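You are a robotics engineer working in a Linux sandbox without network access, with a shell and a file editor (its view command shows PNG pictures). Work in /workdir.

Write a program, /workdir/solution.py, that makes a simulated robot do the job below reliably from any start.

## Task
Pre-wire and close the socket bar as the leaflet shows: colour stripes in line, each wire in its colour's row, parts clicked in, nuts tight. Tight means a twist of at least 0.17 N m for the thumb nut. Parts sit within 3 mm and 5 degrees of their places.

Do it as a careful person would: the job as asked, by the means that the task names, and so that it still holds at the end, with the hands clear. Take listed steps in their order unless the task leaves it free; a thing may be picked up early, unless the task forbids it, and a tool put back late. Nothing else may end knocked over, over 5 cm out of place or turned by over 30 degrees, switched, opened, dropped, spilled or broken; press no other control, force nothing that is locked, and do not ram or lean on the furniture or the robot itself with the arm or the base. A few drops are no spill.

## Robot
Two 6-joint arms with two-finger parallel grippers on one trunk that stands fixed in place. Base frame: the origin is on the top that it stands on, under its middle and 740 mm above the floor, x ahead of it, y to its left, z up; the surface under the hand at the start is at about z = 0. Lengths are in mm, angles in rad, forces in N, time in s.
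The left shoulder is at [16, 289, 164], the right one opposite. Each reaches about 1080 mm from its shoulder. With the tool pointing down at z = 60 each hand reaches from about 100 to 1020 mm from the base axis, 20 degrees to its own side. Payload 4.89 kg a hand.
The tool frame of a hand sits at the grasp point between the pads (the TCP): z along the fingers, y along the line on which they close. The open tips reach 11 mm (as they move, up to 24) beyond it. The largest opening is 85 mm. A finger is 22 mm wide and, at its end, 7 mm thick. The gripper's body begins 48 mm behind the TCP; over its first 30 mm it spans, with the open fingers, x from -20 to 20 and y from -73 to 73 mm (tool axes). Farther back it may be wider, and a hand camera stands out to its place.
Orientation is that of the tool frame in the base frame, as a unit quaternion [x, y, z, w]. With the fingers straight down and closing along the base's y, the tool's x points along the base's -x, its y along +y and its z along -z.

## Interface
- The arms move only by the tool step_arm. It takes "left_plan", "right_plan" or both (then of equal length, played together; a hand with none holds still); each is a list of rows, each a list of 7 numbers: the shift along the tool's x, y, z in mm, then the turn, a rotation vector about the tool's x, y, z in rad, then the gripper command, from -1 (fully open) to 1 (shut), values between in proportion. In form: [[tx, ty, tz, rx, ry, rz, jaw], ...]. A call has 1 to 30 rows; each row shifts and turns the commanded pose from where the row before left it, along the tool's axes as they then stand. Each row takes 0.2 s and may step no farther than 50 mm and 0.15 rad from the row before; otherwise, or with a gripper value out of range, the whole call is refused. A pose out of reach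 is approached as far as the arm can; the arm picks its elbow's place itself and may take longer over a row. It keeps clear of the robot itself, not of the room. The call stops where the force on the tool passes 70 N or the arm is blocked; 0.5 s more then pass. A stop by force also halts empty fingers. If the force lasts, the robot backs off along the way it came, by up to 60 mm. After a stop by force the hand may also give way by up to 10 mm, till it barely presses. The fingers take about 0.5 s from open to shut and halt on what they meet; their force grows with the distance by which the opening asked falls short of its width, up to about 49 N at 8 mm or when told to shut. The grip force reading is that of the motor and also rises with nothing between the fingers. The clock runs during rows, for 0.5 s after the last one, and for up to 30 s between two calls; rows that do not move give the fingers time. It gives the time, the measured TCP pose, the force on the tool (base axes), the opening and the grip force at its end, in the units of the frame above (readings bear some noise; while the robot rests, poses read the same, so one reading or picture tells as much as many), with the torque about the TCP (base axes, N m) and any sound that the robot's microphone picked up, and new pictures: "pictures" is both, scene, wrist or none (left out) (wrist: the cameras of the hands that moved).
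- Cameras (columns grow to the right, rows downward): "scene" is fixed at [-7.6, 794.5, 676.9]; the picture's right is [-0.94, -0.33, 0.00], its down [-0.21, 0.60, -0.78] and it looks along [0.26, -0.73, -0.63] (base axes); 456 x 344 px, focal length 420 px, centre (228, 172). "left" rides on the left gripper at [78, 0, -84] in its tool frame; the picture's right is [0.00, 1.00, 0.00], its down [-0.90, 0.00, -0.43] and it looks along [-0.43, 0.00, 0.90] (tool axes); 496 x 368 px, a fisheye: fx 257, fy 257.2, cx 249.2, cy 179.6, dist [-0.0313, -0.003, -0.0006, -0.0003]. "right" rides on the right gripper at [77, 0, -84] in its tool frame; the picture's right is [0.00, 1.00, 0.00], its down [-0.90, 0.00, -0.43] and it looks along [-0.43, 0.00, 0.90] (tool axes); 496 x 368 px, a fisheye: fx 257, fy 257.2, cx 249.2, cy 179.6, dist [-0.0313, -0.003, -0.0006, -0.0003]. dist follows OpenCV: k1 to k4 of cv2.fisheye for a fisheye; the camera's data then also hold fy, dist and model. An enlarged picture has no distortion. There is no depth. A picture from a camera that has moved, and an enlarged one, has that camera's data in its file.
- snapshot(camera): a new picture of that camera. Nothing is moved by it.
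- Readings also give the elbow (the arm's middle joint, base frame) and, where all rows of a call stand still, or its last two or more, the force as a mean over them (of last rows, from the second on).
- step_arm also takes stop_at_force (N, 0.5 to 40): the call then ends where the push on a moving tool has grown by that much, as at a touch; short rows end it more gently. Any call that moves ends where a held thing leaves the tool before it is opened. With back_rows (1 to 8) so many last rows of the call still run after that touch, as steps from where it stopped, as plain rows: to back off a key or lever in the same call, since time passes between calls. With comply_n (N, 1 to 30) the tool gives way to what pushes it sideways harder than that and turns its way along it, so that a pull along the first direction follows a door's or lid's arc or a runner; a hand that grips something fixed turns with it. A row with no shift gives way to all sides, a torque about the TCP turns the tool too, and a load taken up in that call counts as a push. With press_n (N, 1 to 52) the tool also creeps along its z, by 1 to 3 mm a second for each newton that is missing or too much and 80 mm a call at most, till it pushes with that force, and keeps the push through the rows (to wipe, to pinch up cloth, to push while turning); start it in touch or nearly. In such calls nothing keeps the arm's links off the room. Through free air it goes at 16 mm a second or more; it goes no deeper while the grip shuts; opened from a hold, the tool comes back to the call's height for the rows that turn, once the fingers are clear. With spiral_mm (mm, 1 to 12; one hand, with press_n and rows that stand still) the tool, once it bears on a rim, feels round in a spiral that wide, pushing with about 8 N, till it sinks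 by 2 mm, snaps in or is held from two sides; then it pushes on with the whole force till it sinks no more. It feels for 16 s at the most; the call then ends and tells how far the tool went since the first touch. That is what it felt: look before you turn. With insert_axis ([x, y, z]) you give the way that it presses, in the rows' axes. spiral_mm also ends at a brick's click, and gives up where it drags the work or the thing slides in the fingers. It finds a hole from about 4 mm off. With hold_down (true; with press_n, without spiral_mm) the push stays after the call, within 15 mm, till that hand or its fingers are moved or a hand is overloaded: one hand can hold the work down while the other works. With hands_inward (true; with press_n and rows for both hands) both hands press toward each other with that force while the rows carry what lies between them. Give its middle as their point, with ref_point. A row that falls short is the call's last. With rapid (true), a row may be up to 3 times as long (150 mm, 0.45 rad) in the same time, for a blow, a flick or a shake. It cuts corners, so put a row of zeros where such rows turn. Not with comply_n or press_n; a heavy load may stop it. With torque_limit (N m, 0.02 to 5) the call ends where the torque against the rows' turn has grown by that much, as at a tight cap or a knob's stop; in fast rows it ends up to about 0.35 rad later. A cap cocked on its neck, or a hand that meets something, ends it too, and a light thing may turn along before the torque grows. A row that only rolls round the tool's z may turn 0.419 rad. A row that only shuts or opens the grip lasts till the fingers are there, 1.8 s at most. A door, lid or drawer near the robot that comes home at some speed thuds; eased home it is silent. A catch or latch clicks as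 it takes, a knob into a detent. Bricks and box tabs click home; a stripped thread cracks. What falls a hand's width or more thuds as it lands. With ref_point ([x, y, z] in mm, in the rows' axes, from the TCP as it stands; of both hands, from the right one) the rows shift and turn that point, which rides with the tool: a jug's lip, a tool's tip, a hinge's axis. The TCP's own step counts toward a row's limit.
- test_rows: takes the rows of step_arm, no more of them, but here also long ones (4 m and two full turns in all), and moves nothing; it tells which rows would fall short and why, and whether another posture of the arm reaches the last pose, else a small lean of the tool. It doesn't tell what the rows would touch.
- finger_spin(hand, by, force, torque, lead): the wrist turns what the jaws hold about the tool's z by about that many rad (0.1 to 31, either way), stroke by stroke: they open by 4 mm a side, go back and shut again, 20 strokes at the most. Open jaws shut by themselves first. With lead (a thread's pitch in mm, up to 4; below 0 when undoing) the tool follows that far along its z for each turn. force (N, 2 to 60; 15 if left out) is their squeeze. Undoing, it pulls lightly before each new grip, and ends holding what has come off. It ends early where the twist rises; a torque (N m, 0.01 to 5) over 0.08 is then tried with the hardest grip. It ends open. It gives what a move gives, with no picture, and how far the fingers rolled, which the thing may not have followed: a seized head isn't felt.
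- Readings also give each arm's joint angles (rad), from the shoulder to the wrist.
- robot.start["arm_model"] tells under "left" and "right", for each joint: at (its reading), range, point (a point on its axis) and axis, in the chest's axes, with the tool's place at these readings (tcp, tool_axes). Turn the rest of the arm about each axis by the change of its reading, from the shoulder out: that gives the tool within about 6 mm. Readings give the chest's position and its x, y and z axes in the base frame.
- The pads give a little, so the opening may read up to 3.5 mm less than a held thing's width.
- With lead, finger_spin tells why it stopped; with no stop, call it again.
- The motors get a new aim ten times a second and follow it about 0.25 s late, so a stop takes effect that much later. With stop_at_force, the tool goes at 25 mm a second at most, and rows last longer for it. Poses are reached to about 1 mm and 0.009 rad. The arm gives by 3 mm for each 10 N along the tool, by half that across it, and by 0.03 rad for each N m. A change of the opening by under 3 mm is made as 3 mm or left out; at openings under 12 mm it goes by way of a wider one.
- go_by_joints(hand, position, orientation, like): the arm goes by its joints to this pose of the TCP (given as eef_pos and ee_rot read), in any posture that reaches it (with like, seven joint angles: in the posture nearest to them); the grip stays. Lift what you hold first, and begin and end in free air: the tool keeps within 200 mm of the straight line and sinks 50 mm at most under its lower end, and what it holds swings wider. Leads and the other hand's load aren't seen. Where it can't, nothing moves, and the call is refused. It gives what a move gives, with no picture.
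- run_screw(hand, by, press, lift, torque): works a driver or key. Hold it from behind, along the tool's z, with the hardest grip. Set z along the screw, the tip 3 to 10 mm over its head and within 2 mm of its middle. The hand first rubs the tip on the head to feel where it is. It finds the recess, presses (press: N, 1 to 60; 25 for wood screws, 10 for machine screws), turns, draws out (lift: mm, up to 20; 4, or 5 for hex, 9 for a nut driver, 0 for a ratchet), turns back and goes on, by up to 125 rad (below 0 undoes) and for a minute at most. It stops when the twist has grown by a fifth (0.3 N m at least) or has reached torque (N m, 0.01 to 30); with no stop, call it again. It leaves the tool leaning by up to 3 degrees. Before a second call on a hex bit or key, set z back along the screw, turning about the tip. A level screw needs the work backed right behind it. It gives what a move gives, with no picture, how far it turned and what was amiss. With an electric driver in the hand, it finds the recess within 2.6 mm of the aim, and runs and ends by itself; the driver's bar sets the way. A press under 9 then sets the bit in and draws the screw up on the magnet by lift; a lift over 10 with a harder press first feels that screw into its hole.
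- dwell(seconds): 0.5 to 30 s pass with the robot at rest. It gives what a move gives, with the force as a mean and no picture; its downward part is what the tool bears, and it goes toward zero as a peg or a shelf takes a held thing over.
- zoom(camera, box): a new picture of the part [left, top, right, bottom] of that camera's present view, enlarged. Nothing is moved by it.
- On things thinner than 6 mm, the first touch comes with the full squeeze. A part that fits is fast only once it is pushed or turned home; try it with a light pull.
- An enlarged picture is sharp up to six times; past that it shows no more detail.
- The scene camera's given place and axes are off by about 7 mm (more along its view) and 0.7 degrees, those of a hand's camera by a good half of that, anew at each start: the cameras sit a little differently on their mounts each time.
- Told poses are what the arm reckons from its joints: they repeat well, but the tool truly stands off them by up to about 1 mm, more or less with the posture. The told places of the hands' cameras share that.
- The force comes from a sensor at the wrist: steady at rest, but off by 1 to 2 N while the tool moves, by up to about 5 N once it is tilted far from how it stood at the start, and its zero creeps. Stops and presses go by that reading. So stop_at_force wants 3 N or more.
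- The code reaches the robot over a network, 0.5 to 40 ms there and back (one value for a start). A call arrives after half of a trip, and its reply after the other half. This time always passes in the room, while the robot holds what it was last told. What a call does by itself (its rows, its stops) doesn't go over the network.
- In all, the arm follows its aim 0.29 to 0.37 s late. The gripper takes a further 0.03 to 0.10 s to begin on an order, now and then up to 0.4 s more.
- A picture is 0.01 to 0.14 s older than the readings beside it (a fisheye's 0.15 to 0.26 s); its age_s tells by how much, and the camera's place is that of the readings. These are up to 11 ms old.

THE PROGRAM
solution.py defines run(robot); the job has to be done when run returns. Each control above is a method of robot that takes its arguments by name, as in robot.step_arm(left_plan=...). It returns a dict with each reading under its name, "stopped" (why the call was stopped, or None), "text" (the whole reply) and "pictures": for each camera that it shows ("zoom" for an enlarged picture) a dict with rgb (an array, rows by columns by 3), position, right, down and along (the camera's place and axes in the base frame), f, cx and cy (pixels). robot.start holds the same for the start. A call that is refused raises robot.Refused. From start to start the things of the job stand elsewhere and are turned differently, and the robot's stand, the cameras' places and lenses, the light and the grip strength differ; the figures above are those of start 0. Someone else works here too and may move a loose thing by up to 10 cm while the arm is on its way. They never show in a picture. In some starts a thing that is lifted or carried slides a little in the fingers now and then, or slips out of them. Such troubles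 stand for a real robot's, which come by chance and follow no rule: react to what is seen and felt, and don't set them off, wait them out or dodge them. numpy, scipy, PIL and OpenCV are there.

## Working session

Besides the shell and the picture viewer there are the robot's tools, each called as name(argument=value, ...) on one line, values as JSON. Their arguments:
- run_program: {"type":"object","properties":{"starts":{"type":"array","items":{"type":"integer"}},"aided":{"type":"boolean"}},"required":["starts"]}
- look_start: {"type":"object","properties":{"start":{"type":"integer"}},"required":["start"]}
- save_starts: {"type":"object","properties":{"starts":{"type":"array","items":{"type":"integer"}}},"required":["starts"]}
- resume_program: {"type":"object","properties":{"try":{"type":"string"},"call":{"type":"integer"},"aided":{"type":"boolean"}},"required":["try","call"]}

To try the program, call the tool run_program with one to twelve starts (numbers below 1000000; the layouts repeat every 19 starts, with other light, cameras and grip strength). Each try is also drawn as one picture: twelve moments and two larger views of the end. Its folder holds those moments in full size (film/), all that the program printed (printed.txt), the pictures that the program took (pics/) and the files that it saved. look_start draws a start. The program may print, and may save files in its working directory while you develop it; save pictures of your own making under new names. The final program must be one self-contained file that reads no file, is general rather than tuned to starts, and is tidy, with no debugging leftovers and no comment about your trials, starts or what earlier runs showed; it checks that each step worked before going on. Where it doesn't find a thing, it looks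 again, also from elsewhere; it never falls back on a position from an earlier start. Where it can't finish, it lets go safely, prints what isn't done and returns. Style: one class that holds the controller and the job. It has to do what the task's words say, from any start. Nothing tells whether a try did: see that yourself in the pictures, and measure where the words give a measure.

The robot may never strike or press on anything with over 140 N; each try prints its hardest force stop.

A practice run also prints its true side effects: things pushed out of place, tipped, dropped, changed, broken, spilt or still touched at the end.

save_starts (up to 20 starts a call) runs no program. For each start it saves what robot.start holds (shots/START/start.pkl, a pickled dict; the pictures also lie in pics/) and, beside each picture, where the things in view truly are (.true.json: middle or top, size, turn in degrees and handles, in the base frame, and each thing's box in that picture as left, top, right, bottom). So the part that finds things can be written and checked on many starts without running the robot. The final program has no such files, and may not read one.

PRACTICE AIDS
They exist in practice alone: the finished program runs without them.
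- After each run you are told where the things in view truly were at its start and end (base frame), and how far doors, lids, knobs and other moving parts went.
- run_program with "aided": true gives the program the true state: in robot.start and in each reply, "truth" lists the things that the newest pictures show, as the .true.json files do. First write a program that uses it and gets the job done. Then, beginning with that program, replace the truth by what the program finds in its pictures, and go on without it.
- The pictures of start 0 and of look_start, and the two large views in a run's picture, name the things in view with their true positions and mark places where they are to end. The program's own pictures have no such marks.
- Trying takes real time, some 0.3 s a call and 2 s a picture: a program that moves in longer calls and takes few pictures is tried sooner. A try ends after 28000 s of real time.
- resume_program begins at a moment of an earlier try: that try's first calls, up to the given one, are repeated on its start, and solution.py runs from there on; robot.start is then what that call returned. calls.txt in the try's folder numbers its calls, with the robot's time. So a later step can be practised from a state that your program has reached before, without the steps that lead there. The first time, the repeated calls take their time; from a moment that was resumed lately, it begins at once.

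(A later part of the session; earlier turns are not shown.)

View /workdir/dev/a.png

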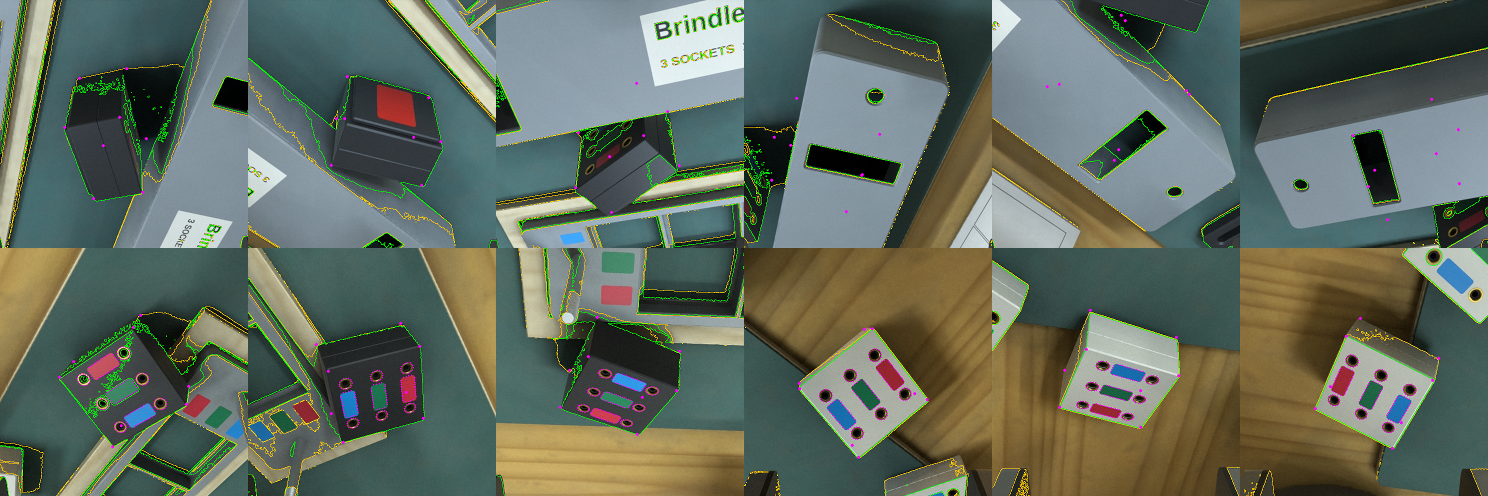

